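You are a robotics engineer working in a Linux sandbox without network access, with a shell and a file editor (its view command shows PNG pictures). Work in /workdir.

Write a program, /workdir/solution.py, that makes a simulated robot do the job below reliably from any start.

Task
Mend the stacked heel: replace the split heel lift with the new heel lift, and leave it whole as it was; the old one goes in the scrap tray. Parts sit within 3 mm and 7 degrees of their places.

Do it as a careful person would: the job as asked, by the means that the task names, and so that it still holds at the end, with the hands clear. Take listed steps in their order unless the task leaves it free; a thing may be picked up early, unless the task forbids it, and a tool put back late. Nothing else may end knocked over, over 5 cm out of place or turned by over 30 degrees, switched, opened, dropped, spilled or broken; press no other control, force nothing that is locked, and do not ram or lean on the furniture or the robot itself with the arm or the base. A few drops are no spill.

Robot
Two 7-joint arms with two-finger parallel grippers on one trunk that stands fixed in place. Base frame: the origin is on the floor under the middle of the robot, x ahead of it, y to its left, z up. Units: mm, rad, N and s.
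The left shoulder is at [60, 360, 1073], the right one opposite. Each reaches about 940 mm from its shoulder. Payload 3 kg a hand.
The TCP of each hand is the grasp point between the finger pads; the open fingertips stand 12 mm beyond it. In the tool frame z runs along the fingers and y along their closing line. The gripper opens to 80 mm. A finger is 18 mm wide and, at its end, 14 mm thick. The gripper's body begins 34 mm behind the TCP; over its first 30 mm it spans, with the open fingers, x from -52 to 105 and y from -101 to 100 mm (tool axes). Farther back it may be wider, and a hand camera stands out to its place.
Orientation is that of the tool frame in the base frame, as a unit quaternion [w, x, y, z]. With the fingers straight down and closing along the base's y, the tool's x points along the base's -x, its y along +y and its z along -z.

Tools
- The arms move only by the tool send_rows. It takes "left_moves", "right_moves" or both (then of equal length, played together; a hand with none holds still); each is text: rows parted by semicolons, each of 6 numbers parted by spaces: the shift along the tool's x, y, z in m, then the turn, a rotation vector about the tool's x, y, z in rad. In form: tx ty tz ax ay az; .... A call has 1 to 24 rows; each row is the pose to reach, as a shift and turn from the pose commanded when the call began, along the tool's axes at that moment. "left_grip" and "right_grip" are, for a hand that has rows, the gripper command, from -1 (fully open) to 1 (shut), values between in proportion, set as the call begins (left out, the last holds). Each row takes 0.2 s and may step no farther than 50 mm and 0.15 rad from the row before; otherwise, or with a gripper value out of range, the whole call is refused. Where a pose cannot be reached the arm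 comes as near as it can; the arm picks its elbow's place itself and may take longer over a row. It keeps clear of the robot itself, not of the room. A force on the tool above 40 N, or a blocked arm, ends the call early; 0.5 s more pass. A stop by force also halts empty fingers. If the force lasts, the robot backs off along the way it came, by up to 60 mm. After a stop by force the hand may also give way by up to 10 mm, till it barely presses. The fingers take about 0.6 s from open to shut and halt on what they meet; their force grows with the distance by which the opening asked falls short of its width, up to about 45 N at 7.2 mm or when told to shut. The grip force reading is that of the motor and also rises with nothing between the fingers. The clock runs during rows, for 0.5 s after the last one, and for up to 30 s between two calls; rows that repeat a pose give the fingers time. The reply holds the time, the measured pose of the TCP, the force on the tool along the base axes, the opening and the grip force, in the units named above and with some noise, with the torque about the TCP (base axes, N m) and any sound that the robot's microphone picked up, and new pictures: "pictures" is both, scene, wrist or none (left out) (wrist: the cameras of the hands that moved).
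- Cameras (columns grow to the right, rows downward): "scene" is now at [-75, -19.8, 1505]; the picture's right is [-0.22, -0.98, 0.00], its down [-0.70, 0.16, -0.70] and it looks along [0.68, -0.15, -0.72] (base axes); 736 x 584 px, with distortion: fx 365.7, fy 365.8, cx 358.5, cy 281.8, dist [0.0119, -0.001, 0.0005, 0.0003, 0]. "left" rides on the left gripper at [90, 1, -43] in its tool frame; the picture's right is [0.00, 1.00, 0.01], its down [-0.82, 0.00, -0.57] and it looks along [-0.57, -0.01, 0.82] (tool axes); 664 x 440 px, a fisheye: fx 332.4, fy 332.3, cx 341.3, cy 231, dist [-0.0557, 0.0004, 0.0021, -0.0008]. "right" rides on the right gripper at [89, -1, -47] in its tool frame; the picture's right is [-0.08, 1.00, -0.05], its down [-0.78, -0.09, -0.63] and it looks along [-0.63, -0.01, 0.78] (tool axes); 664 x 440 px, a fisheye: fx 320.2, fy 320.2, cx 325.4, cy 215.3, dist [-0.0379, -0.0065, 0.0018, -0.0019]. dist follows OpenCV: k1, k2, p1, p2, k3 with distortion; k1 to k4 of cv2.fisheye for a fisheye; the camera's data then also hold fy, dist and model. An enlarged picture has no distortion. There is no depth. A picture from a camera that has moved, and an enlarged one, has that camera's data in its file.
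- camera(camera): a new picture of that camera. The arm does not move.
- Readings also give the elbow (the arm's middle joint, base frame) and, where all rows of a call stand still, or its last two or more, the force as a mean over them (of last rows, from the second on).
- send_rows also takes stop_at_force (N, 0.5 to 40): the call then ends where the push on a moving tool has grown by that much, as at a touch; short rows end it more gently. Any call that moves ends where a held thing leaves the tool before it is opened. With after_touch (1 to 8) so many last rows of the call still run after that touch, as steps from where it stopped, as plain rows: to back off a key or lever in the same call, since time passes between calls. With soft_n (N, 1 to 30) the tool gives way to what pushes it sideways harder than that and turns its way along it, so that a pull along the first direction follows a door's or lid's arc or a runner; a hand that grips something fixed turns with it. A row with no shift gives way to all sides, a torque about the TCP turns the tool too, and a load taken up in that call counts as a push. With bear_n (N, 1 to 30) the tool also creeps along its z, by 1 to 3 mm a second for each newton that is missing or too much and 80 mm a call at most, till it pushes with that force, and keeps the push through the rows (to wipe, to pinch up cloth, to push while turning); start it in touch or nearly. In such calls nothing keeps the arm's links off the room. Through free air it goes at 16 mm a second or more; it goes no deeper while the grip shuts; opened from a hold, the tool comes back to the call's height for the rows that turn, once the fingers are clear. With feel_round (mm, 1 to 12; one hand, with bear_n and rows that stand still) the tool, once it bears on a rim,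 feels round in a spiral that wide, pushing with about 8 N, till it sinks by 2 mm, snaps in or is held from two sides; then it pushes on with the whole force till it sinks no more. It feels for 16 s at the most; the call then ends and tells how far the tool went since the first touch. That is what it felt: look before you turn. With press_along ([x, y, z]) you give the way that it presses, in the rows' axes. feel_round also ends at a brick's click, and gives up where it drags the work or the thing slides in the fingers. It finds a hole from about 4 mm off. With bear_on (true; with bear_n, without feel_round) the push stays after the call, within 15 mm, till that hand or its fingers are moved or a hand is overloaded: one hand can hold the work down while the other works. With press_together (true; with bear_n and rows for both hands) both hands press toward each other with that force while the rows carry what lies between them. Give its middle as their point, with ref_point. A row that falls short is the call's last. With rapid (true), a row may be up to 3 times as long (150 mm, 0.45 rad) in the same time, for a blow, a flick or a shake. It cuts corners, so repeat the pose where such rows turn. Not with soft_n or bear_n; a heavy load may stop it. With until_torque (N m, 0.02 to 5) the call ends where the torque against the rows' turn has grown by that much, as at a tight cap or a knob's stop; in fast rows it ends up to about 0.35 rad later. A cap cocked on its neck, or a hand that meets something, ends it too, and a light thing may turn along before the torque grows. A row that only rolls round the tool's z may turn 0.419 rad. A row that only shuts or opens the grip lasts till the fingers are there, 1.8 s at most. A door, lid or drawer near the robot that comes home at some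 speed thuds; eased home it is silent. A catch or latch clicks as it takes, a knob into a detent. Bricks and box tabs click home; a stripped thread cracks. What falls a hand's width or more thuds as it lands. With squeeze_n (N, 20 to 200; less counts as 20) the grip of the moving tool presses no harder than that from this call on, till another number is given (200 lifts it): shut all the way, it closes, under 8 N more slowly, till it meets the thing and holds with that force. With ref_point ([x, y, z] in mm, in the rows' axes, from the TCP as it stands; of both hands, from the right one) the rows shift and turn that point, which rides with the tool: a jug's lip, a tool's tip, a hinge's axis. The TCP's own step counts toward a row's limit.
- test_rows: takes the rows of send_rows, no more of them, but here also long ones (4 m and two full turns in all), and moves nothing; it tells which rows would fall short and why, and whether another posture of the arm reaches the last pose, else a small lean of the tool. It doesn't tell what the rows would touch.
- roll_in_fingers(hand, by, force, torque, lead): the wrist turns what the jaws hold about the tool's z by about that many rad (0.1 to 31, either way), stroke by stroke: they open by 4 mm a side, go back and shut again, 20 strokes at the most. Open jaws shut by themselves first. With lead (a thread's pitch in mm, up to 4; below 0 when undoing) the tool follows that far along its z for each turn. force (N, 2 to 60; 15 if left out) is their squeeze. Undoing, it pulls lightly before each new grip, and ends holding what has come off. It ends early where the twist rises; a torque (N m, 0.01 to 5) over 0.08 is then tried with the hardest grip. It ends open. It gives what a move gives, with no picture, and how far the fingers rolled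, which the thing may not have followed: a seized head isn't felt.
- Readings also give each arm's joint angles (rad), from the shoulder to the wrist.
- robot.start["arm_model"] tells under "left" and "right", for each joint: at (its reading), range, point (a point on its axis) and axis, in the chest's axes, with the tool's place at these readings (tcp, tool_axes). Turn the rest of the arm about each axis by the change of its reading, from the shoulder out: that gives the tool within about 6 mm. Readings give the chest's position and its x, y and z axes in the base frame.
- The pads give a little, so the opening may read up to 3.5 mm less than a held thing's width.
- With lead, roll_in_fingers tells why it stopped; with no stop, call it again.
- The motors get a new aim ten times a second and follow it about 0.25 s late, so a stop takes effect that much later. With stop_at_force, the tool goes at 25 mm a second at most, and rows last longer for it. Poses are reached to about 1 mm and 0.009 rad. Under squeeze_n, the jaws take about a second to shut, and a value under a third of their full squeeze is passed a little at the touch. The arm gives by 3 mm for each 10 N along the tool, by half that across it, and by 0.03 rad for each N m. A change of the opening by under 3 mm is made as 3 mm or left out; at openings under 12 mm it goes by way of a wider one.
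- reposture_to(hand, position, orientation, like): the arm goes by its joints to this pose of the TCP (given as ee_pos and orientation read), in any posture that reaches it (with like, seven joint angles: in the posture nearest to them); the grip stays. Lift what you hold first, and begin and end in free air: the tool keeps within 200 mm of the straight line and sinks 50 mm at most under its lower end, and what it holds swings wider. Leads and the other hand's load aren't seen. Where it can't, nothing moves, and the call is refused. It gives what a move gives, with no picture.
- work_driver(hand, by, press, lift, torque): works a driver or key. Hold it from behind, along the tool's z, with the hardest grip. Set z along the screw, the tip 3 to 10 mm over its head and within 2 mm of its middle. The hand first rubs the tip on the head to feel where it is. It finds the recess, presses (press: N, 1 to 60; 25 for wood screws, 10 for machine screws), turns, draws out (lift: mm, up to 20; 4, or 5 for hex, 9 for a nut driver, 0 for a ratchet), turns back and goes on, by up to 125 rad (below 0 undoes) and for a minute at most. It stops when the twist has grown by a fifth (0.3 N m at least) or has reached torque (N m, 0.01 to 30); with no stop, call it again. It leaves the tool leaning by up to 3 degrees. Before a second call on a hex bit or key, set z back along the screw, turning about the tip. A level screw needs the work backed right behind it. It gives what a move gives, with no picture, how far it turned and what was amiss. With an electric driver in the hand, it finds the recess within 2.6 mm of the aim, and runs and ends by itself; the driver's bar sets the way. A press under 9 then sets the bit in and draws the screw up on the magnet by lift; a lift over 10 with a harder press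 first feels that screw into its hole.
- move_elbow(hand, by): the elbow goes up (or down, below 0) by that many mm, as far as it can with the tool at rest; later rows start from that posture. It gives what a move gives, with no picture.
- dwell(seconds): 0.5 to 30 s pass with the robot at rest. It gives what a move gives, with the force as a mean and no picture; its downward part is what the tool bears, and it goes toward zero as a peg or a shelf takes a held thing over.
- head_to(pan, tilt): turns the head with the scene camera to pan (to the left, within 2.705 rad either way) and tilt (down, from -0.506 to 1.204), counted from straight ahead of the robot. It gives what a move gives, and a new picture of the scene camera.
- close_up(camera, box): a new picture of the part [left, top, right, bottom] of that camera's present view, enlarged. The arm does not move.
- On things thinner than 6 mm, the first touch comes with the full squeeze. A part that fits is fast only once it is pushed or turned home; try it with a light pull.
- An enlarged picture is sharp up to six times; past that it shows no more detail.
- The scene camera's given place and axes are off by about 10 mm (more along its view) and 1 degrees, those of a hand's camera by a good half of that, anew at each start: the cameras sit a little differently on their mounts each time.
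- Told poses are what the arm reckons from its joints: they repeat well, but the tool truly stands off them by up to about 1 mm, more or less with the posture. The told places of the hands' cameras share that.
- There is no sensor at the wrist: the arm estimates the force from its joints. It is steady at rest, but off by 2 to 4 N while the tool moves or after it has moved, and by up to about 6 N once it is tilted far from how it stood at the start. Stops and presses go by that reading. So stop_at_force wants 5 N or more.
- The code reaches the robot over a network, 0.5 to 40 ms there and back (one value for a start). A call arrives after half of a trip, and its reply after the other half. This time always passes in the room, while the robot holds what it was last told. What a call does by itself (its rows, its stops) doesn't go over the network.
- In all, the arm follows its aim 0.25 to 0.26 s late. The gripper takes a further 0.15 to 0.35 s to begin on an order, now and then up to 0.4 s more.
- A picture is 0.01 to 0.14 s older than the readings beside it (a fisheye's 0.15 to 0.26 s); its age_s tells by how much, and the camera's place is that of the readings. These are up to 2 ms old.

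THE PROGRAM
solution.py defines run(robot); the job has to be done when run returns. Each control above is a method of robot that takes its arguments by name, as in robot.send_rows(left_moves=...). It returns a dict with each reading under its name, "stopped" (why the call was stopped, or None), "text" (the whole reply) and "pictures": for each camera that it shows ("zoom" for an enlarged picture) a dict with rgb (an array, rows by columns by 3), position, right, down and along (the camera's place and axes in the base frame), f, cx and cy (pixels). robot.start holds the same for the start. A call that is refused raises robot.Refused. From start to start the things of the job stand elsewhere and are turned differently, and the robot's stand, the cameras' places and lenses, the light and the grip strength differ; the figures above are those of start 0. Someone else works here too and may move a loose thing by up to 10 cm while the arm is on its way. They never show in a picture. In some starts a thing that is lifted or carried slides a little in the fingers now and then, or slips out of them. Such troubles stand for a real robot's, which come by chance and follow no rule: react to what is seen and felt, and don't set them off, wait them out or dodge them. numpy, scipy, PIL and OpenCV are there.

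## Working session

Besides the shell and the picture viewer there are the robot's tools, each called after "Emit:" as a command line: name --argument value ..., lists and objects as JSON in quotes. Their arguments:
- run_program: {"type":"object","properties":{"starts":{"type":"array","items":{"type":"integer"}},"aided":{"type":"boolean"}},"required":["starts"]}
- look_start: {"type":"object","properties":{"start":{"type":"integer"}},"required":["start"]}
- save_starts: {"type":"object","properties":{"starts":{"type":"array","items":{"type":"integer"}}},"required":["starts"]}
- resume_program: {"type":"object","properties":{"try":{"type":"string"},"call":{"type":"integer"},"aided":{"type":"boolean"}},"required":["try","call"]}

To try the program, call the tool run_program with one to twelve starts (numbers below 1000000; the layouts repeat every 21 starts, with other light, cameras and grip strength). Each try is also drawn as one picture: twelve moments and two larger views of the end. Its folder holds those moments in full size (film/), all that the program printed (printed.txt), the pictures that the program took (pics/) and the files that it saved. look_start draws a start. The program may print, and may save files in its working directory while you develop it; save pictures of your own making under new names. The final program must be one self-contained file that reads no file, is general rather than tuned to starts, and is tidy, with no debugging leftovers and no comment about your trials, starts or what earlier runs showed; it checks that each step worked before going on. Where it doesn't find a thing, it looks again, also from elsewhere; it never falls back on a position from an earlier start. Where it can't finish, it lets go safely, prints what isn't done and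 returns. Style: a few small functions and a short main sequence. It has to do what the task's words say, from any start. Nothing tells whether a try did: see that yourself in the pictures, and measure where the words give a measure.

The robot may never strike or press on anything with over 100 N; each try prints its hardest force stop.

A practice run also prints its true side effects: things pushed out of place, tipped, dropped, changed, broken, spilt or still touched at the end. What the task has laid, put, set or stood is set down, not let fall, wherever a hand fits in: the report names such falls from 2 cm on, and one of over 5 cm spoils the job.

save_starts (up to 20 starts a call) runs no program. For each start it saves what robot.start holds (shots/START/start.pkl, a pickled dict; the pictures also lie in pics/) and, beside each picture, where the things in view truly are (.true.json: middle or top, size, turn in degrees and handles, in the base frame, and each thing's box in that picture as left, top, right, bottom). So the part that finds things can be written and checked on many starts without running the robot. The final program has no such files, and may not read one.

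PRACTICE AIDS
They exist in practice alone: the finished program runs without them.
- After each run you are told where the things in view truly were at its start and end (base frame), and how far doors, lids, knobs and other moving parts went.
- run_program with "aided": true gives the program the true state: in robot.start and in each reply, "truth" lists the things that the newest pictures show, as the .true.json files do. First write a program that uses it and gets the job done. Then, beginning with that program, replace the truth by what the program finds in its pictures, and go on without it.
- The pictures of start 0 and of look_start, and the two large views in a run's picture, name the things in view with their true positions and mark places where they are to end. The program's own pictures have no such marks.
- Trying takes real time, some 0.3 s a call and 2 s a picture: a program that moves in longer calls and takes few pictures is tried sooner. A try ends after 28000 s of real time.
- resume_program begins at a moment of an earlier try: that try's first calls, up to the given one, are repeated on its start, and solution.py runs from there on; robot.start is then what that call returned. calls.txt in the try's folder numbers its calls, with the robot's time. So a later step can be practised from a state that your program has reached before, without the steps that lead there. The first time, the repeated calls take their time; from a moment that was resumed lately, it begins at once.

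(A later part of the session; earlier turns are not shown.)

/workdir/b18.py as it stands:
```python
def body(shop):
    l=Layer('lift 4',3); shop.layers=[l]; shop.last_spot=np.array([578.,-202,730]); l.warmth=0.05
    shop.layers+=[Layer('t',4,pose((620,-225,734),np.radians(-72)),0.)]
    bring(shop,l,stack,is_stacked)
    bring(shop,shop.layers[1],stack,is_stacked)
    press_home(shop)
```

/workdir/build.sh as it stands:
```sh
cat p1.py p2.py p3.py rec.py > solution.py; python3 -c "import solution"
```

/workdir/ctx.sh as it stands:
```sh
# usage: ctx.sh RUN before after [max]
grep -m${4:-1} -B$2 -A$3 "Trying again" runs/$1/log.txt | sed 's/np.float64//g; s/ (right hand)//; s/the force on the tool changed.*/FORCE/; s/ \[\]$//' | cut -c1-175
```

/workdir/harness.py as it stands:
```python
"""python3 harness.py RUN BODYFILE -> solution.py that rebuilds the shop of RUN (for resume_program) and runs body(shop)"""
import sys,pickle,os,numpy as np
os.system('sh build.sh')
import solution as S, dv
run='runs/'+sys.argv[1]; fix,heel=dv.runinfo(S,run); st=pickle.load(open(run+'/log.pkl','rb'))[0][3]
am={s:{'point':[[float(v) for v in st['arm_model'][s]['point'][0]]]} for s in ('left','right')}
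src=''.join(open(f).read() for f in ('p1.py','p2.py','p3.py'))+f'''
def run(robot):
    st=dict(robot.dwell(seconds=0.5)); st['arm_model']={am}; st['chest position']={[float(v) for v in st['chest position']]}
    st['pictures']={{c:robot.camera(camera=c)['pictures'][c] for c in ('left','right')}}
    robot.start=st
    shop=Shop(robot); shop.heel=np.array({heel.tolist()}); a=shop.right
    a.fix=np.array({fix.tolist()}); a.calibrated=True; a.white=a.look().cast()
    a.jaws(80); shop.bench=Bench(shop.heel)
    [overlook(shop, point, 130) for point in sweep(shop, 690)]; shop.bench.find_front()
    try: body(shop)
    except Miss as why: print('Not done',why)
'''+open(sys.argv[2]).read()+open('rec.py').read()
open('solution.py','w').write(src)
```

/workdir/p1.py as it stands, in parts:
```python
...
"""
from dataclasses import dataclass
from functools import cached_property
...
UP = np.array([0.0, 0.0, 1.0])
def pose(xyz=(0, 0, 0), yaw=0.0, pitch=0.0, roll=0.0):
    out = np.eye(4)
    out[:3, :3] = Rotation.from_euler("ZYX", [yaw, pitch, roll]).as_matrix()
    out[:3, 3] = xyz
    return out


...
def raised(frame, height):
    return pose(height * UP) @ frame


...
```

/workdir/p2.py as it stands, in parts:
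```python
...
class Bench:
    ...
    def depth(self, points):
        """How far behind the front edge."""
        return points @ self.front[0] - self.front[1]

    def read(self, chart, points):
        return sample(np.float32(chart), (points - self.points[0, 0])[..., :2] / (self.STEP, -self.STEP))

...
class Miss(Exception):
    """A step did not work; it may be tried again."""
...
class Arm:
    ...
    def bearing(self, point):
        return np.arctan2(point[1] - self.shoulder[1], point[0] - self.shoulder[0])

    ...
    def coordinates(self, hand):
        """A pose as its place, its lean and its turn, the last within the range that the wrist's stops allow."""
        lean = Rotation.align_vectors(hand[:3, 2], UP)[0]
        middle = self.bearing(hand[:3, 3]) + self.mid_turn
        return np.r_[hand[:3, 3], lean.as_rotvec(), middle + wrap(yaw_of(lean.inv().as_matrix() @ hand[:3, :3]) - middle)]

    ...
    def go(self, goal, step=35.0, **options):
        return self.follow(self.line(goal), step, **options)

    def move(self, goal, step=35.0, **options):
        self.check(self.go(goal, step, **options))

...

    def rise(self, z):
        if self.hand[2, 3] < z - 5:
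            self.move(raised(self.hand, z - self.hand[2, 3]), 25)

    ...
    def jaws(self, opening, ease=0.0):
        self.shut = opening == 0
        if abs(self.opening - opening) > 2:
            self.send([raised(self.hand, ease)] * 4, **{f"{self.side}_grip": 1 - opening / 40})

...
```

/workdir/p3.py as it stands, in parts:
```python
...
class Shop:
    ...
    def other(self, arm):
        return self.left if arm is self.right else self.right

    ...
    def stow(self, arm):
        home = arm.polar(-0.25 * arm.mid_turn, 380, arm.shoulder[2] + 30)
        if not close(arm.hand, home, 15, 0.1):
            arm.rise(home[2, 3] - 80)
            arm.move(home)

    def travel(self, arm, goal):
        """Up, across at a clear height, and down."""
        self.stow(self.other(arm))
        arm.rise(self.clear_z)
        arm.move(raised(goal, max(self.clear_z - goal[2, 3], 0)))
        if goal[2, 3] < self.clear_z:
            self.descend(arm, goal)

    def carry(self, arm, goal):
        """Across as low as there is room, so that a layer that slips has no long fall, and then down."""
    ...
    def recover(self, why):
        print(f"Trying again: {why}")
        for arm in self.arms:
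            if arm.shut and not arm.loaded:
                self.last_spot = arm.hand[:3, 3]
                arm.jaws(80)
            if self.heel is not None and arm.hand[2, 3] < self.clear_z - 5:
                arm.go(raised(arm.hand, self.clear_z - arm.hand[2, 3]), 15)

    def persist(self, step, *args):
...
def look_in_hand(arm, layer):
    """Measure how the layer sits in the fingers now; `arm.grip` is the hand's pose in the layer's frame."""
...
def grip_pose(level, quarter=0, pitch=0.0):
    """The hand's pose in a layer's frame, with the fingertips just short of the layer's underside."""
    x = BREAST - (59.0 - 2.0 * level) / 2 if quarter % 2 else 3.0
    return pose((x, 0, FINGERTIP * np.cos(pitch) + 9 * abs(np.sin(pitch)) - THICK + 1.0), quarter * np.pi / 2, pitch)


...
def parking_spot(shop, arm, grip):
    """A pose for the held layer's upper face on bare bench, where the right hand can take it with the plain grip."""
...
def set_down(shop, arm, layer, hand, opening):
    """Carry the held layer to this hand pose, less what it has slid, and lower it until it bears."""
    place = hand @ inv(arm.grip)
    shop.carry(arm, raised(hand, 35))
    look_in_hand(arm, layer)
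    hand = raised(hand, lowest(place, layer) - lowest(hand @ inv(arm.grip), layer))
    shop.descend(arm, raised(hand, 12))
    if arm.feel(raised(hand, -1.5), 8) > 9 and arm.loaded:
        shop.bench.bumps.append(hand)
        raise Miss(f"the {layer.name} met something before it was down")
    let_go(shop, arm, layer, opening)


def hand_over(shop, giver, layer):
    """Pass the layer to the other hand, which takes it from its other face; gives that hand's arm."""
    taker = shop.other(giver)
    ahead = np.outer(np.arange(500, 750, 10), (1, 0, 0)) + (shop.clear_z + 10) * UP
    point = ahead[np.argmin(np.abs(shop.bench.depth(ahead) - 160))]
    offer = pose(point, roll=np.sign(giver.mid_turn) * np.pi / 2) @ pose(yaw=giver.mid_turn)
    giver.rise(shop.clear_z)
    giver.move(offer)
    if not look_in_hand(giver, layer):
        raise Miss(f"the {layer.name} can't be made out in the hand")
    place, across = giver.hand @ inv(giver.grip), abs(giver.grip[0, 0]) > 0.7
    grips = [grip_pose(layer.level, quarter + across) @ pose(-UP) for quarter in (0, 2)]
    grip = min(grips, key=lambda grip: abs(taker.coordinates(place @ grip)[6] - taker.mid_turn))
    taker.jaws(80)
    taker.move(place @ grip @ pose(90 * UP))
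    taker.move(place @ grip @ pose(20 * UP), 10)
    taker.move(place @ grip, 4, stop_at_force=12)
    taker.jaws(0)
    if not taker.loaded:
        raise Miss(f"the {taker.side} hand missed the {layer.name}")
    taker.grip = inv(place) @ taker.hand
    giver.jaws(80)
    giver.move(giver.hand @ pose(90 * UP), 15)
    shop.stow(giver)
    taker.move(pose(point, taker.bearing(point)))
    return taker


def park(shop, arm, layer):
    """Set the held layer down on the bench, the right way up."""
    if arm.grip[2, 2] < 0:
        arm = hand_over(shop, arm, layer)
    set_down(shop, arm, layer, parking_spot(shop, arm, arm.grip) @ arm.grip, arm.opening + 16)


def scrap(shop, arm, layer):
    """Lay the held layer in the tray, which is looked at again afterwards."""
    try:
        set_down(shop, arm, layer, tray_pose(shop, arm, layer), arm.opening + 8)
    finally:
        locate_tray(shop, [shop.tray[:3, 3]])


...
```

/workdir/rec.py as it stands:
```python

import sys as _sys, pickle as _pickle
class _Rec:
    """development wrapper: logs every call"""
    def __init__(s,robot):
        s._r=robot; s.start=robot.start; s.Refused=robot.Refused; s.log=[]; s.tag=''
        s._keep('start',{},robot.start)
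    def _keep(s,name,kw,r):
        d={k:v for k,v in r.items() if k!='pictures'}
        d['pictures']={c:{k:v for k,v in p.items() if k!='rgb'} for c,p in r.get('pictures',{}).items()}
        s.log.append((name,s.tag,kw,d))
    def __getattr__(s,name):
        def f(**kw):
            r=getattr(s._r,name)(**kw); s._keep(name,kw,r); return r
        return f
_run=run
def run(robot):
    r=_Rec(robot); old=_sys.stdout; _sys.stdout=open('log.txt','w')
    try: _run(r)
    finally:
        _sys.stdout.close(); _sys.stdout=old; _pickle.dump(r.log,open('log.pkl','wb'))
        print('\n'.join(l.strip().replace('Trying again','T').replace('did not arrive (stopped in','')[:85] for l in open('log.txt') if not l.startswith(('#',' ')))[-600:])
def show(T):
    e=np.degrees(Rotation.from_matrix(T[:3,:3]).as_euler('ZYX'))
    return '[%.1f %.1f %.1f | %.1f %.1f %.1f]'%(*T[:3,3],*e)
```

```bash
cd /workdir; sh ctx.sh 018_start18 30 4 1 | cut -c1-260; grep -m1 -B1 "Trying" runs/018_start18/log.txt | head -1 | cut -c120-400
```

```text
# grip 2.0 right [3.0 0.0 -13.0 | 0.0 0.0 180.0]
# right 439.7 [513.4 -173.7 999.8 | 22.2 20.2 -0.1] -> [513.3 -173.3 1000.1 | 22.3 20.2 -0.1] [-1.0, -1.1, -1.2] 65.8 0.2 
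# right 443.0 [578.5 -203.6 939.5 | -44.7 -12.2 2.3] -> [579.0 -203.1 939.2 | -44.6 -12.1 2.6] [-0.9, 1.3, -0.2] 65.8 0.1 
# right 449.0 [578.5 -203.6 806.4 | -44.7 -12.2 2.3] -> [578.2 -204.7 806.1 | -45.1 -12.3 2.1] [0.2, -0.3, 1.3] 65.8 0.0 
#   fits [(0.67), (0.68), (0.35)]
# again lift 4 0.68 [578.6 -202.0 730.3 | -44.3 -11.5 -175.7] 0.08 0.05
# right 453.1 [575.3 -201.7 758.3 | -44.3 -11.5 4.3] -> [575.6 -201.3 758.2 | -43.9 -11.4 4.0] [-0.2, -1.2, 1.1] 65.8 0.0 
#   fits [(0.86)]
# again lift 4 0.86 [578.3 -202.2 729.8 | -44.2 -11.5 -175.7] 0.09 0.05
# right 456.2 [577.9 -203.1 743.1 | -44.2 -11.5 4.3] -> [578.5 -203.1 743.1 | -44.5 -11.5 4.6] [0.3, 0.1, 1.0] 65.8 0.2 
# right 457.9 [578.5 -203.1 743.1 | -44.5 -11.5 4.6] -> [578.5 -203.0 743.1 | -44.5 -11.5 4.6] [0.3, 0.2, 0.9] 49.4 33.7 
# right 459.6 [578.5 -203.0 761.1 | -44.5 -11.5 4.6] -> [577.9 -203.3 761.3 | -44.5 -11.5 4.6] [-0.5, 0.8, -2.3] 49.4 34.3 
# right 462.1 [577.9 -203.3 939.5 | -44.5 -11.5 4.6] -> [577.2 -202.4 940.0 | -44.5 -11.6 4.5] [0.1, -0.1, -0.7] 49.4 35.0 
# right 466.0 [630.7 -97.2 944.9 | -0.4 -6.5 44.4] -> [630.2 -97.3 944.6 | -0.3 -6.7 44.4] [0.3, -0.1, -1.3] 49.4 34.0 
# right 469.1 [680.0 0.0 949.5 | 0.0 -45.0 90.0] -> [679.9 0.8 950.0 | 0.1 -45.0 89.7] [0.5, -1.3, -0.7] 49.4 33.8 
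# in hand lift 4 0.88 [3.4 -0.5 -12.9 | 0.1 0.7 -179.6] was [3.3 -0.5 -12.9 | 0.3 0.0 -179.8]
# left 473.1 [562.5 259.5 1019.0 | -56.8 -43.3 -24.0] -> [562.7 259.0 1018.7 | -56.9 -43.5 -24.2] [0.3, 0.0, -2.3] 80.0 0.1 
# left 476.8 [677.2 105.6 945.0 | 179.1 -44.9 91.4] -> [677.3 106.7 944.5 | 179.3 -44.8 91.5] [1.2, 1.7, -1.1] 80.0 0.0 
# left 479.1 [677.4 35.6 946.3 | 179.1 -44.9 91.4] -> [677.0 35.1 945.9 | 179.3 -44.8 91.4] [2.2, 1.3, -1.7] 80.0 0.0 
# left 480.8 [677.5 15.6 946.6 | 179.1 -44.9 91.4] -> [678.1 16.0 946.6 | 178.8 -44.8 91.5] [2.5, 3.1, -1.4] 80.0 0.0 
# left 482.5 [678.1 16.0 946.6 | 178.8 -44.8 91.5] -> [678.4 16.1 946.9 | 178.8 -44.8 91.5] [3.2, 3.0, -1.1] 52.0 34.0 
# right 484.2 [679.9 0.8 950.0 | 0.1 -45.0 89.7] -> [679.8 0.4 949.0 | 0.2 -45.0 89.6] [0.9, 1.2, -1.1] 80.0 0.1 
# right 486.3 [679.8 -89.6 949.4 | 0.2 -45.0 89.6] -> [679.5 -88.8 949.3 | 0.2 -45.0 89.6] [0.5, 1.1, -0.7] 80.0 0.1 
# right 488.4 [679.5 -88.8 1022.8 | 0.2 -45.0 89.6] -> [680.9 -90.0 1023.4 | 0.2 -45.0 89.6] [-0.6, 0.9, -0.9] 80.0 0.0 
# right 493.1 [432.7 -434.2 1102.8 | -11.3 0.0 0.0] -> [432.9 -435.5 1100.9 | -11.4 0.1 0.1] [1.3, 1.1, -1.1] 80.0 0.2 
# left 496.4 [679.2 7.8 948.2 | -77.3 -43.1 -8.9] -> [678.9 7.8 948.6 | -77.0 -42.8 -8.8] [-0.4, 0.3, -1.2] 52.0 34.3 
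# left 499.7 [680.0 0.0 949.5 | -30.1 0.0 0.0] -> [679.7 -1.0 949.3 | -30.4 0.0 0.1] [0.2, -0.8, -1.6] 52.0 33.9 
# cost 13.8 of 648 there is no free spot on the bench
# carry [138, 138, 138, 138, 138, 138, 138, 135, 129, 129]
# left 502.0 [612.0 -101.3 853.7 | -107.9 -0.3 -0.2] -> [666.3 -18.9 862.3 | -44.9 -0.2 -0.3] [0.6, -0.3, -1.0] 52.0 33.8  ['left hand out of reach, approached as far as the a
Trying again: the left hand did not arrive (out of reach)
# left 503.5 [666.3 -18.9 939.5 | -44.9 -0.2 -0.3] -> [667.6 -17.8 914.2 | -44.9 -0.1 -0.3] [0.4, -0.3, -1.4] 52.0 34.4  ['left hand out of reach, approached as far as the arm
# cost 13.5 of 648 there is no free spot on the bench
# carry [138, 138, 138, 138, 138, 138, 131, 131]
# left 505.0 [612.0 -101.3 855.6 | -107.9 -0.3 -0.2] -> [665.2 -20.8 865.0 | -47.9 -0.0 -0.4] [0.6, 0.5, -1.0] 52.0 34.0  ['left hand out of reach, approached as far as the ar
.8  ['left hand out of reach, approached as far as the arm can: row 7 (row 7: joint 1 at its end (1 is at the shoulder); short by 9.0 mm and 0.105 rad)']
```

View /workdir/runs/018_start18/film.png

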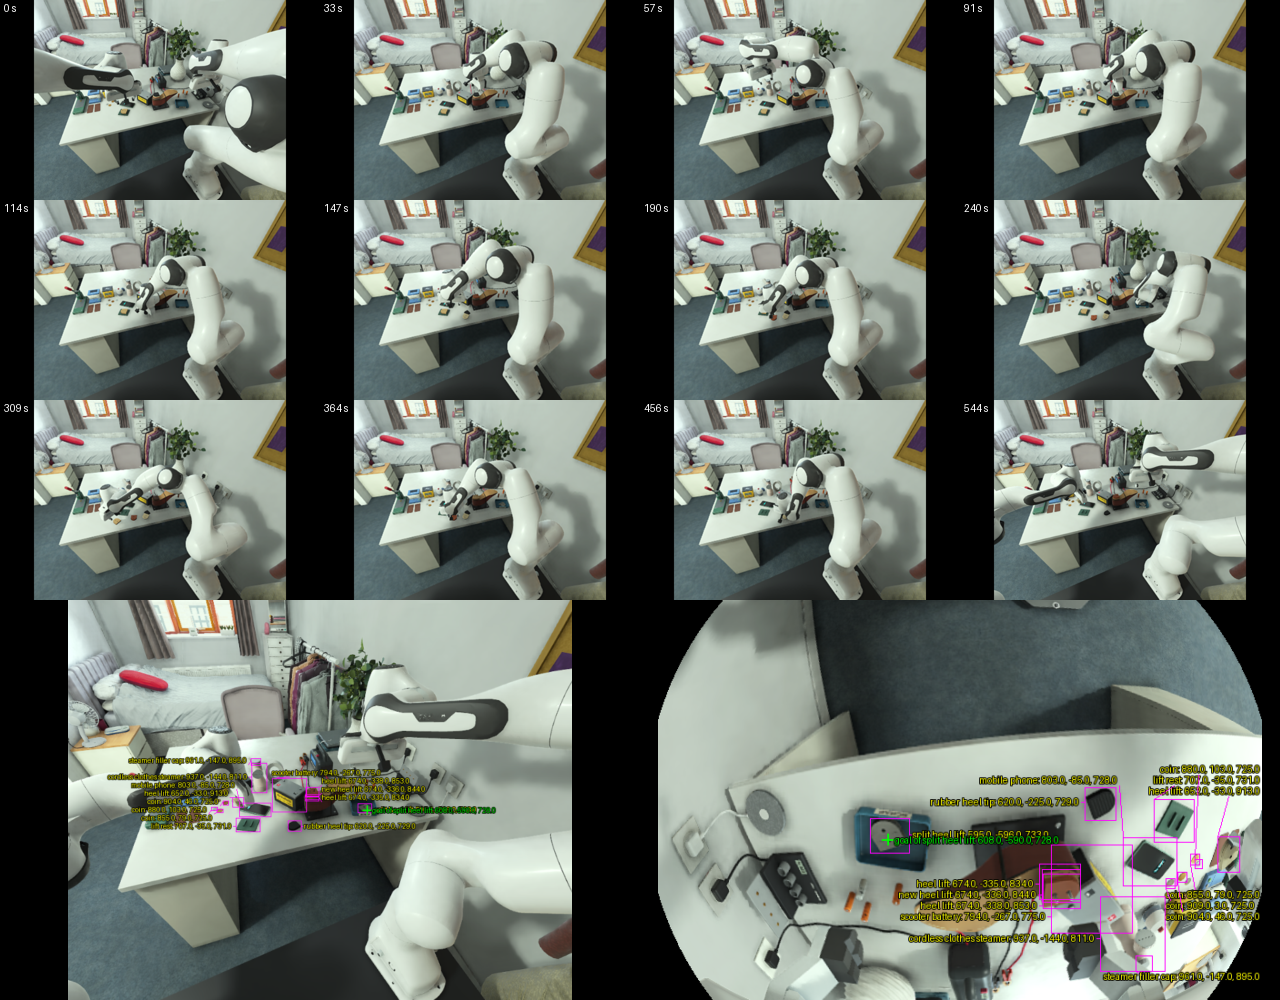

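```bash
cd /workdir && python3 - <<'E'
import pickle
L=pickle.load(open('runs/018_start18/log.pkl','rb'))
print(pickle.load(open('runs/016_start18/log.pkl','rb'))[0][3]['arm_model']['left']['range'])
for n,t,kw,d in L:
    if n=='send_rows' and 461<d['t']<503:
        s='left' if 'left_moves' in kw else 'right'
        print(d['t'],s,d[s+'_joint angles'],d[s+'_elbow'])
import glob,numpy as np
for f in sorted(glob.glob('runs/016_*/log.pkl')):
    L=pickle.load(open(f,'rb')); J=np.array([d['right_joint angles'] for n,t,kw,d in L if n=='send_rows']); E=np.array([d['right_elbow'] for n,t,kw,d in L if n=='send_rows'])
    print(f[5:16],J.min(0).round(1),J.max(0).round(1),E[:,2].min())
E
```

```text
[[-2.86234, 2.86234], [-1.72788, 1.72788], [-2.86234, 2.86234], [0.10472, 3.03687], [-2.86234, 2.86234], [-0.57596, 3.12414], [-3.64774, 2.07694]]
462.1 right [0.037, 0.115, 0.272, 2.349, -0.339, 0.539, 1.353] [174.1, -334.0, 1378.0]
466.0 right [-0.513, 0.49, 0.899, 2.11, 0.752, 0.503, -0.414] [261.1, -399.2, 1328.0]
469.1 right [-0.625, 1.3, 1.227, 1.759, 0.782, 0.634, -1.454] [358.1, -480.1, 1130.2]
473.1 left [1.59, -0.452, -1.557, 2.327, 0.529, 0.866, -1.491] [144.9, 494.8, 1358.0]
476.8 left [2.204, -1.511, -1.81, 1.888, 0.34, 0.667, -2.791] [312.1, 568.0, 1071.9]
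479.1 left [2.361, -1.51, -1.799, 1.841, 0.424, 0.567, -2.843] [341.2, 526.2, 1074.2]
480.8 left [2.407, -1.52, -1.794, 1.81, 0.419, 0.557, -2.836] [348.9, 512.0, 1071.1]
482.5 left [2.407, -1.52, -1.794, 1.81, 0.419, 0.557, -2.836] [348.9, 512.0, 1071.1]
484.2 right [-0.625, 1.3, 1.225, 1.759, 0.78, 0.635, -1.454] [358.1, -480.1, 1130.2]
486.3 right [-0.808, 1.241, 1.196, 1.843, 0.742, 0.763, -1.435] [328.8, -530.1, 1147.0]
488.4 right [-0.859, 1.134, 1.288, 1.876, 0.777, 0.764, -1.342] [313.2, -533.0, 1185.9]
493.1 right [-2.454, 0.761, 2.395, 2.496, -0.506, 1.293, 0.443] [-39.0, -514.0, 1343.1]
496.4 left [2.793, -0.77, -2.239, 1.791, 0.26, 0.559, -1.3] [323.1, 387.0, 1264.0]
499.7 left [2.861, -1.201, -1.782, 1.377, -1.166, 1.449, 0.503] [371.0, 366.1, 1171.1]
502.0 left [2.852, -1.574, -1.576, 1.408, -1.571, 1.56, 0.335] [386.1, 371.0, 1071.0]
016_start11 [-0.5 -0.6 -0.3  1.1 -1.4  0.2 -2.8] [0.6 1.1 0.8 2.6 0.2 1.7 1.7] 1138.1
016_start14 [-0.4 -0.7 -0.1  1.1 -0.3  0.9 -1.2] [0.6 0.8 0.8 2.8 0.1 1.8 1.7] 1257.9
016_start15 [-0.4 -0.6 -0.3  1.1 -0.4  0.4 -1.2] [0.6 1.  0.4 2.5 0.3 1.8 1.8] 1172.1
016_start16 [-0.4 -0.6 -0.3  1.1 -1.6  0.1 -3. ] [0.6 1.4 0.8 2.5 0.2 1.8 1.7] 1071.0
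016_start17 [-0.6 -0.6 -0.3  1.1 -0.8  0.5 -3.2] [0.5 1.1 0.8 2.7 0.3 1.8 1.6] 1131.1
016_start18 [-0.7 -0.7 -0.1  1.1 -0.9  0.1 -2.7] [0.4 1.1 1.  2.7 0.3 1.8 1.8] 1149.1
016_start19 [-0.4 -0.6 -0.2  1.1 -0.3  0.4 -1.2] [0.6 1.1 0.4 2.6 0.1 1.7 1.7] 1144.2
016_start4/ [-0.4 -0.6 -0.3  1.1 -0.8  0.4 -2.8] [0.7 1.1 0.8 2.7 0.1 1.8 1.6] 1144.9
016_start7/ [-0.6 -0.6 -0.7  1.1 -0.8  0.5 -2.8] [0.8 0.9 0.9 2.5 0.3 1.7 1.7] 1227.0
016_start8/ [-1.4 -0.9 -0.6  1.1 -0.1  0.1 -1.7] [-0.   0.8  0.2  2.7  0.8  1.8  1.6] 1244.9
```

```bash
cd /workdir && cat > ed.py <<'E'
def sub(s,a,b):
    assert a in s, a
    return s.replace(a,b)
def between(s,a,b,new):
    i=s.index(a); j=s.index(b,i); return s[:i]+new+s[j:]
E
python3 - <<'E'
from ed import *
s=open('p2.py').read()
s=sub(s,'''    def rise(self, z):''','''    def unwind(self):
        """Take up the first posture again if the shoulder has wound itself toward a stop."""
        joints, position, orientation = (f"{self.side}_{name}" for name in ("joint angles", "ee_pos", "orientation"))
        if abs(self.reply[joints][2]) > 1.5:
            with suppress(self.robot.Refused):
                self.reply = self.robot.reposture_to(hand=self.side, position=self.reply[position],
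                                                     orientation=self.reply[orientation], like=self.robot.start[joints])
            self.aim = self.hand
            print("# unwound", self.reply[joints])

    def rise(self, z):''')
open('p2.py','w').write(s)
s=open('p1.py').read()
s=sub(s,"from dataclasses","from contextlib import suppress\nfrom dataclasses")
open('p1.py','w').write(s)
s=open('p3.py').read()
s=sub(s,'''            arm.move(home)
''','''            arm.go(home)
            arm.unwind()
            arm.move(home)
''')
s=sub(s,'''                arm.go(raised(arm.hand, self.clear_z - arm.hand[2, 3]), 15)
''','''                arm.go(raised(arm.hand, 35 if arm.loaded else self.clear_z - arm.hand[2, 3]), 15)
            if "out of reach" in str(why) and not arm.loaded:
                with suppress(Miss):
                    self.stow(arm)
''')
s=between(s,"def hand_over(","def scrap(",'''def hand_over(shop, giver, layer):
    """Turn the layer over by passing it to the other hand, which takes it crosswise from its other face."""
    def aside(arm):
        return pose(point + (-50, 0.55 * arm.shoulder[1], 0), arm.mid_turn)

    taker = shop.other(giver)
    ahead = np.outer(np.arange(600, 750, 10), (1, 0, 0)) + (shop.clear_z + 10) * UP
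    point = ahead[np.argmin(np.abs(shop.bench.depth(ahead) - 180))]
    shop.travel(giver, aside(giver))
    giver.move(pose(point, roll=2 * giver.mid_turn) @ pose(yaw=giver.mid_turn))
    if not look_in_hand(giver, layer):
        raise Miss(f"the {layer.name} can't be made out in the hand")
    place, across = giver.hand @ inv(giver.grip), abs(giver.grip[1, 1]) > 0.7
    takes = [place @ grip_pose(layer.level, quarter + across) @ pose(-UP) for quarter in (0, 2)]
    take = min(takes, key=lambda hand: abs(taker.coordinates(hand)[6] - taker.mid_turn))
    taker.jaws(80)
    for hand in (aside(taker), take @ pose(90 * UP), take @ pose(30 * UP)):
        taker.move(hand)
    if taker.go(take, 4, stop_at_force=12):
        taker.jaws(0)
    taker.grip = inv(place) @ taker.hand
    keeper, free = (taker, giver) if taker.loaded else (giver, taker)
    free.jaws(80)
    free.move(free.hand @ pose(90 * UP), 15)
    free.move(aside(free))
    shop.travel(keeper, pose(point, keeper.bearing(point) + keeper.mid_turn))


def park(shop, arm, layer):
    """Set the held layer down on the bench, or first turn it the right way up."""
    if arm.grip[2, 2] < 0:
        hand_over(shop, arm, layer)
    else:
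        set_down(shop, arm, layer, parking_spot(shop, arm, arm.grip) @ arm.grip, arm.opening + 16)


''')
open('p3.py','w').write(s)
E
python3 harness.py 016_start18 b18.py
```

```text
(no output)
```

Emit:
resume_program --try "016_start18" --call 199

```text
start 18: the program ran to its end; ended at 609 s after 97 calls; force stops 0; side effects: none; picture: runs/019_start18/film.png
truly, at the start (base frame, mm): heel lift middle [674.0, -335.0, 834.0], turned -95.0 degrees; new heel lift middle [707.0, -35.0, 743.0], turned -119.0 degrees; heel lift middle [674.0, -337.0, 853.0], turned -95.0 degrees; heel lift middle [674.0, -338.0, 863.0], turned -95.0 degrees; rubber heel tip middle [674.0, -339.0, 874.0], turned -95.0 degrees; split heel lift middle [674.0, -336.0, 844.0], turned -95.0 degrees; heel scrap top [608.0, -590.0, 728.0], turned -112.0 degrees; lift rest middle [707.0, -35.0, 731.0], turned -119.0 degrees; scrap tray middle [608.0, -590.0, 737.0], turned -112.0 degrees; mobile phone middle [803.0, -85.0, 728.0], turned -38.0 degrees
truly, at the end (base frame, mm): heel lift middle [674.0, -335.0, 834.0], turned -95.0 degrees; new heel lift middle [674.0, -336.0, 844.0], turned -95.0 degrees; heel lift middle [674.0, -338.0, 853.0], turned -95.0 degrees; heel lift middle [674.0, -339.0, 863.0], turned -95.0 degrees; rubber heel tip middle [674.0, -339.0, 874.0], turned -95.0 degrees; split heel lift middle [595.0, -596.0, 733.0], turned 8.0 degrees; heel scrap top [608.0, -590.0, 728.0], turned -112.0 degrees; scooter battery middle [794.0, -267.0, 775.0], turned -149.0 degrees; red lead middle [863.0, -458.0, 727.0]; scrap tray middle [608.0, -590.0, 737.0], turned -112.0 degrees; black lead middle [899.0, -465.0, 727.0]; rechargeable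 cell middle [722.0, -618.0, 749.0], turned -150.0 degrees; steamer filler cap middle [961.0, -147.0, 895.0], turned -98.0 degrees; mobile phone middle [803.0, -85.0, 728.0], turned -38.0 degrees; cordless clothes steamer middle [937.0, -144.0, 811.0], turned -98.0 degrees; letter ornament middle [998.0, -242.0, 790.0], turned -103.0 degrees
truly, parts that move: battery charger switch slides from 0 (shut) to 14 (open) mm: 0 at the start, 0 to 0 on the way, 0 at the end; cell charger lid turns from 0 (shut) to 105 (open) degrees: 93.6 at the start, 93.6 to 93.6 on the way, 93.6 at the end; cordless clothes steamer power slides from 0 (shut) to 14 (open) mm: 0 at the start, 0 to 0 on the way, 0 at the end; bobble remover power slides from 0 (shut) to 14 (open) mm: -0 at the start, -0 to -0 on the way, -0 at the end
```

```bash
cd /workdir && grep -v "^# right" runs/019_start18/log.txt | grep -v fits | sed -n 6,60p | sed 's/ \[\]$//' | cut -c1-190; python3 - <<'E'
import pickle
L=pickle.load(open('runs/019_start18/log.pkl','rb'))
for n,t,kw,d in L:
    if n in('send_rows','reposture_to') and 475<d['t']<520:
        s='left' if 'left_moves' in kw else 'right'
        print(d['t'],n[:4],s,d[s+'_joint angles'],d[s+'_elbow'][2])
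E
```

```text
# in hand lift 4 0.91 [3.2 -0.5 -13.1 | -0.0 0.5 -179.4] was [3.3 -0.1 -12.8 | 0.1 -0.1 -179.9]
# left 472.6 [650.0 197.9 949.5 | -45.0 0.0 0.0] -> [649.8 197.3 949.2 | -44.9 0.1 -0.3] [0.3, -1.1, -0.6] 80.0 0.1 
# left 475.7 [674.0 149.3 945.9 | -92.3 -47.5 1.6] -> [673.5 149.1 945.8 | -93.0 -47.3 2.2] [1.3, -0.6, -2.6] 80.0 0.1 
# left 478.8 [696.4 105.1 942.8 | 178.9 -45.3 91.7] -> [696.9 106.0 943.0 | 179.1 -45.2 91.7] [2.5, 0.8, -2.3] 80.0 0.1 
# left 479.9 [696.5 45.1 944.1 | 178.9 -45.3 91.7] -> [696.8 45.0 944.0 | 179.0 -45.3 91.7] [2.1, 1.8, -0.1] 80.0 0.1 
# left 482.2 [696.5 15.1 944.7 | 178.9 -45.3 91.7] -> [696.2 14.6 944.8 | 178.7 -45.2 91.5] [2.0, 2.6, -1.9] 80.0 0.0 
# left 484.0 [696.2 14.6 944.8 | 178.7 -45.2 91.5] -> [696.6 14.7 945.3 | 178.6 -45.2 91.7] [3.0, 1.6, -1.7] 52.0 34.5 
# left 500.9 [700.0 0.0 949.5 | -74.4 0.0 0.0] -> [699.3 0.3 949.0 | -74.5 0.2 0.0] [-0.3, -1.2, -0.7] 52.0 33.9 
# cost 12.4 of 611 there is no free spot on the bench
# carry [138, 138, 138, 138, 138, 138, 138, 138, 136, 136]
# left 504.2 [611.4 -101.9 860.4 | -107.9 -0.2 -0.2] -> [611.8 -102.6 861.1 | -107.7 -0.4 -0.2] [-0.2, -0.2, -0.2] 52.0 33.7 
# left 508.5 [611.4 -101.9 771.1 | -107.9 -0.2 -0.2] -> [611.2 -101.7 770.4 | -107.7 -0.4 -0.2] [0.2, 1.2, 0.4] 52.0 34.0 
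# in hand lift 4 0.87 [-3.2 -5.2 -6.3 | -89.6 0.3 -0.2] was [-0.0 -0.4 1.6 | -90.0 -0.2 -0.2]
# left 511.6 [611.4 -101.9 740.5 | -107.9 -0.2 -0.2] -> [611.1 -101.4 741.2 | -108.0 -0.1 -0.3] [-0.1, -0.9, 0.4] 52.0 34.4 
# left 513.3 [611.4 -101.9 727.0 | -107.9 -0.2 -0.2] -> [611.6 -102.0 735.9 | -108.0 -0.0 -0.2] [-0.7, 0.1, -0.6] 52.0 34.3 stopped in row 6 (left hand): the force on the tool changed by as 
# left 514.6 [611.6 -102.0 737.4 | -108.0 -0.0 -0.2] -> [611.3 -102.2 737.4 | -108.0 -0.0 -0.2] [-1.1, -0.7, -0.3] 68.1 0.2 
# left 516.3 [611.3 -102.2 802.4 | -108.0 -0.0 -0.2] -> [611.7 -102.0 802.6 | -108.0 -0.0 -0.2] [-1.1, -0.5, -1.6] 68.1 0.1 
# again lift 4 0.77 [615.4 -97.9 740.9 | -18.3 0.0 0.0] 0.06 0.05
# grip 0.0 right [3.0 -0.0 3.0 | -0.0 0.0 0.0]
# left 522.4 [611.7 -102.0 1022.8 | -108.0 -0.0 -0.2] -> [611.6 -102.0 1023.1 | -108.0 -0.0 -0.2] [0.9, -0.2, -0.7] 68.1 0.0 
# left 526.5 [432.7 434.0 1102.8 | 11.3 0.0 0.0] -> [434.1 434.2 1102.6 | 11.3 0.2 0.1] [0.3, 0.2, -0.5] 68.1 0.1 
# left 527.4 [432.7 434.0 1102.8 | 11.3 0.0 0.0] -> [433.5 434.6 1102.5 | 11.1 -0.2 -0.1] [0.8, -0.4, -1.7] 68.1 0.1 
# again lift 4 0.82 [610.6 -102.6 736.0 | -18.3 0.0 0.0] 0.05 0.05
# again lift 4 0.85 [610.4 -102.6 735.1 | -18.4 0.0 0.0] 0.06 0.05
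# carry [87, 87, 87, 89, 102, 102, 125, 185, 186, 187, 187, 187, 187]
# in hand lift 4 0.88 [3.7 0.5 2.9 | -0.4 0.3 -0.0] was [3.3 0.3 3.0 | -0.2 -0.1 0.1]
# again lift 4 0.72 [674.2 -338.4 871.1 | -95.6 0.0 0.0] 0.06 0.05
# grip 8.0 right [3.0 -0.0 3.0 | 0.0 0.0 0.0]
# again t 0.93 [619.9 -224.3 735.2 | -72.3 0.0 0.0] -0.02 0.0
# again t 0.94 [619.5 -224.7 734.8 | -72.4 0.0 0.0] -0.02 0.0
# carry [125, 125, 185, 186, 187, 187, 187, 187, 187]
# in hand t 0.91 [3.4 0.6 3.6 | -0.2 0.4 -0.1] was [3.8 0.5 3.0 | -0.1 -0.2 0.1]
# again t 0.94 [673.9 -338.2 880.4 | -95.4 0.0 0.0] -0.02 0.0
# pressed -0.10000000000002274
475.7 send left [0.195, 0.442, -0.035, 1.887, 1.07, 0.995, -2.149] 1322.8
478.8 send left [-0.082, 0.752, 0.197, 1.71, 1.552, 1.44, -3.238] 1248.0
479.9 send left [0.009, 0.771, 0.216, 1.676, 1.616, 1.363, -3.234] 1243.1
482.2 send left [0.044, 0.791, 0.237, 1.641, 1.632, 1.323, -3.225] 1238.0
484.0 send left [0.044, 0.792, 0.237, 1.639, 1.632, 1.323, -3.224] 1238.0
485.7 send right [-0.604, 1.353, 1.239, 1.686, 0.674, 0.646, -1.368] 1115.1
487.8 send right [-0.785, 1.299, 1.211, 1.765, 0.644, 0.771, -1.354] 1129.9
491.1 send right [-0.246, 0.379, 0.548, 1.957, -0.251, 0.869, -0.353] 1341.1
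492.4 send right [-0.267, 0.274, 0.576, 1.89, -0.169, 1.023, -0.405] 1358.0
495.1 send right [-0.538, -0.576, 0.304, 2.52, 0.173, 1.176, -0.148] 1381.0
496.0 send right [-0.538, -0.569, 0.297, 2.517, 0.176, 1.182, -0.155] 1382.0
500.9 send left [0.822, 0.75, -0.433, 1.34, 0.321, 1.121, -0.946] 1253.1
504.2 send left [0.904, 0.794, -0.267, 1.461, 0.25, 0.92, -1.318] 1238.0
508.5 send left [0.888, 0.956, -0.244, 1.424, 0.291, 0.796, -1.339] 1189.8
511.6 send left [0.878, 1.019, -0.23, 1.389, 0.286, 0.77, -1.339] 1170.0
513.3 send left [0.876, 1.031, -0.227, 1.381, 0.286, 0.766, -1.337] 1166.1
514.6 send left [0.876, 1.028, -0.227, 1.382, 0.286, 0.768, -1.337] 1167.0
516.3 send left [0.885, 0.894, -0.239, 1.442, 0.253, 0.84, -1.323] 1207.9
519.9 send right [-0.538, -0.567, 0.297, 2.517, 0.175, 1.182, -0.155] 1382.0
```

```bash
cd /workdir; python3 - <<'E'
from ed import *
s=open('p3.py').read()
s=sub(s,"abs(taker.coordinates(hand)[6] - taker.mid_turn)","abs(taker.coordinates(hand)[6])")
s=sub(s,'''    shop.carry(arm, raised(hand, 35))
    look_in_hand(arm, layer)
''','''    shop.carry(arm, raised(hand, 35))
    if arm.calibrated:
        look_in_hand(arm, layer)
''')
open('p3.py','w').write(s)
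E
sh build.sh
```

```text
(no output)
```

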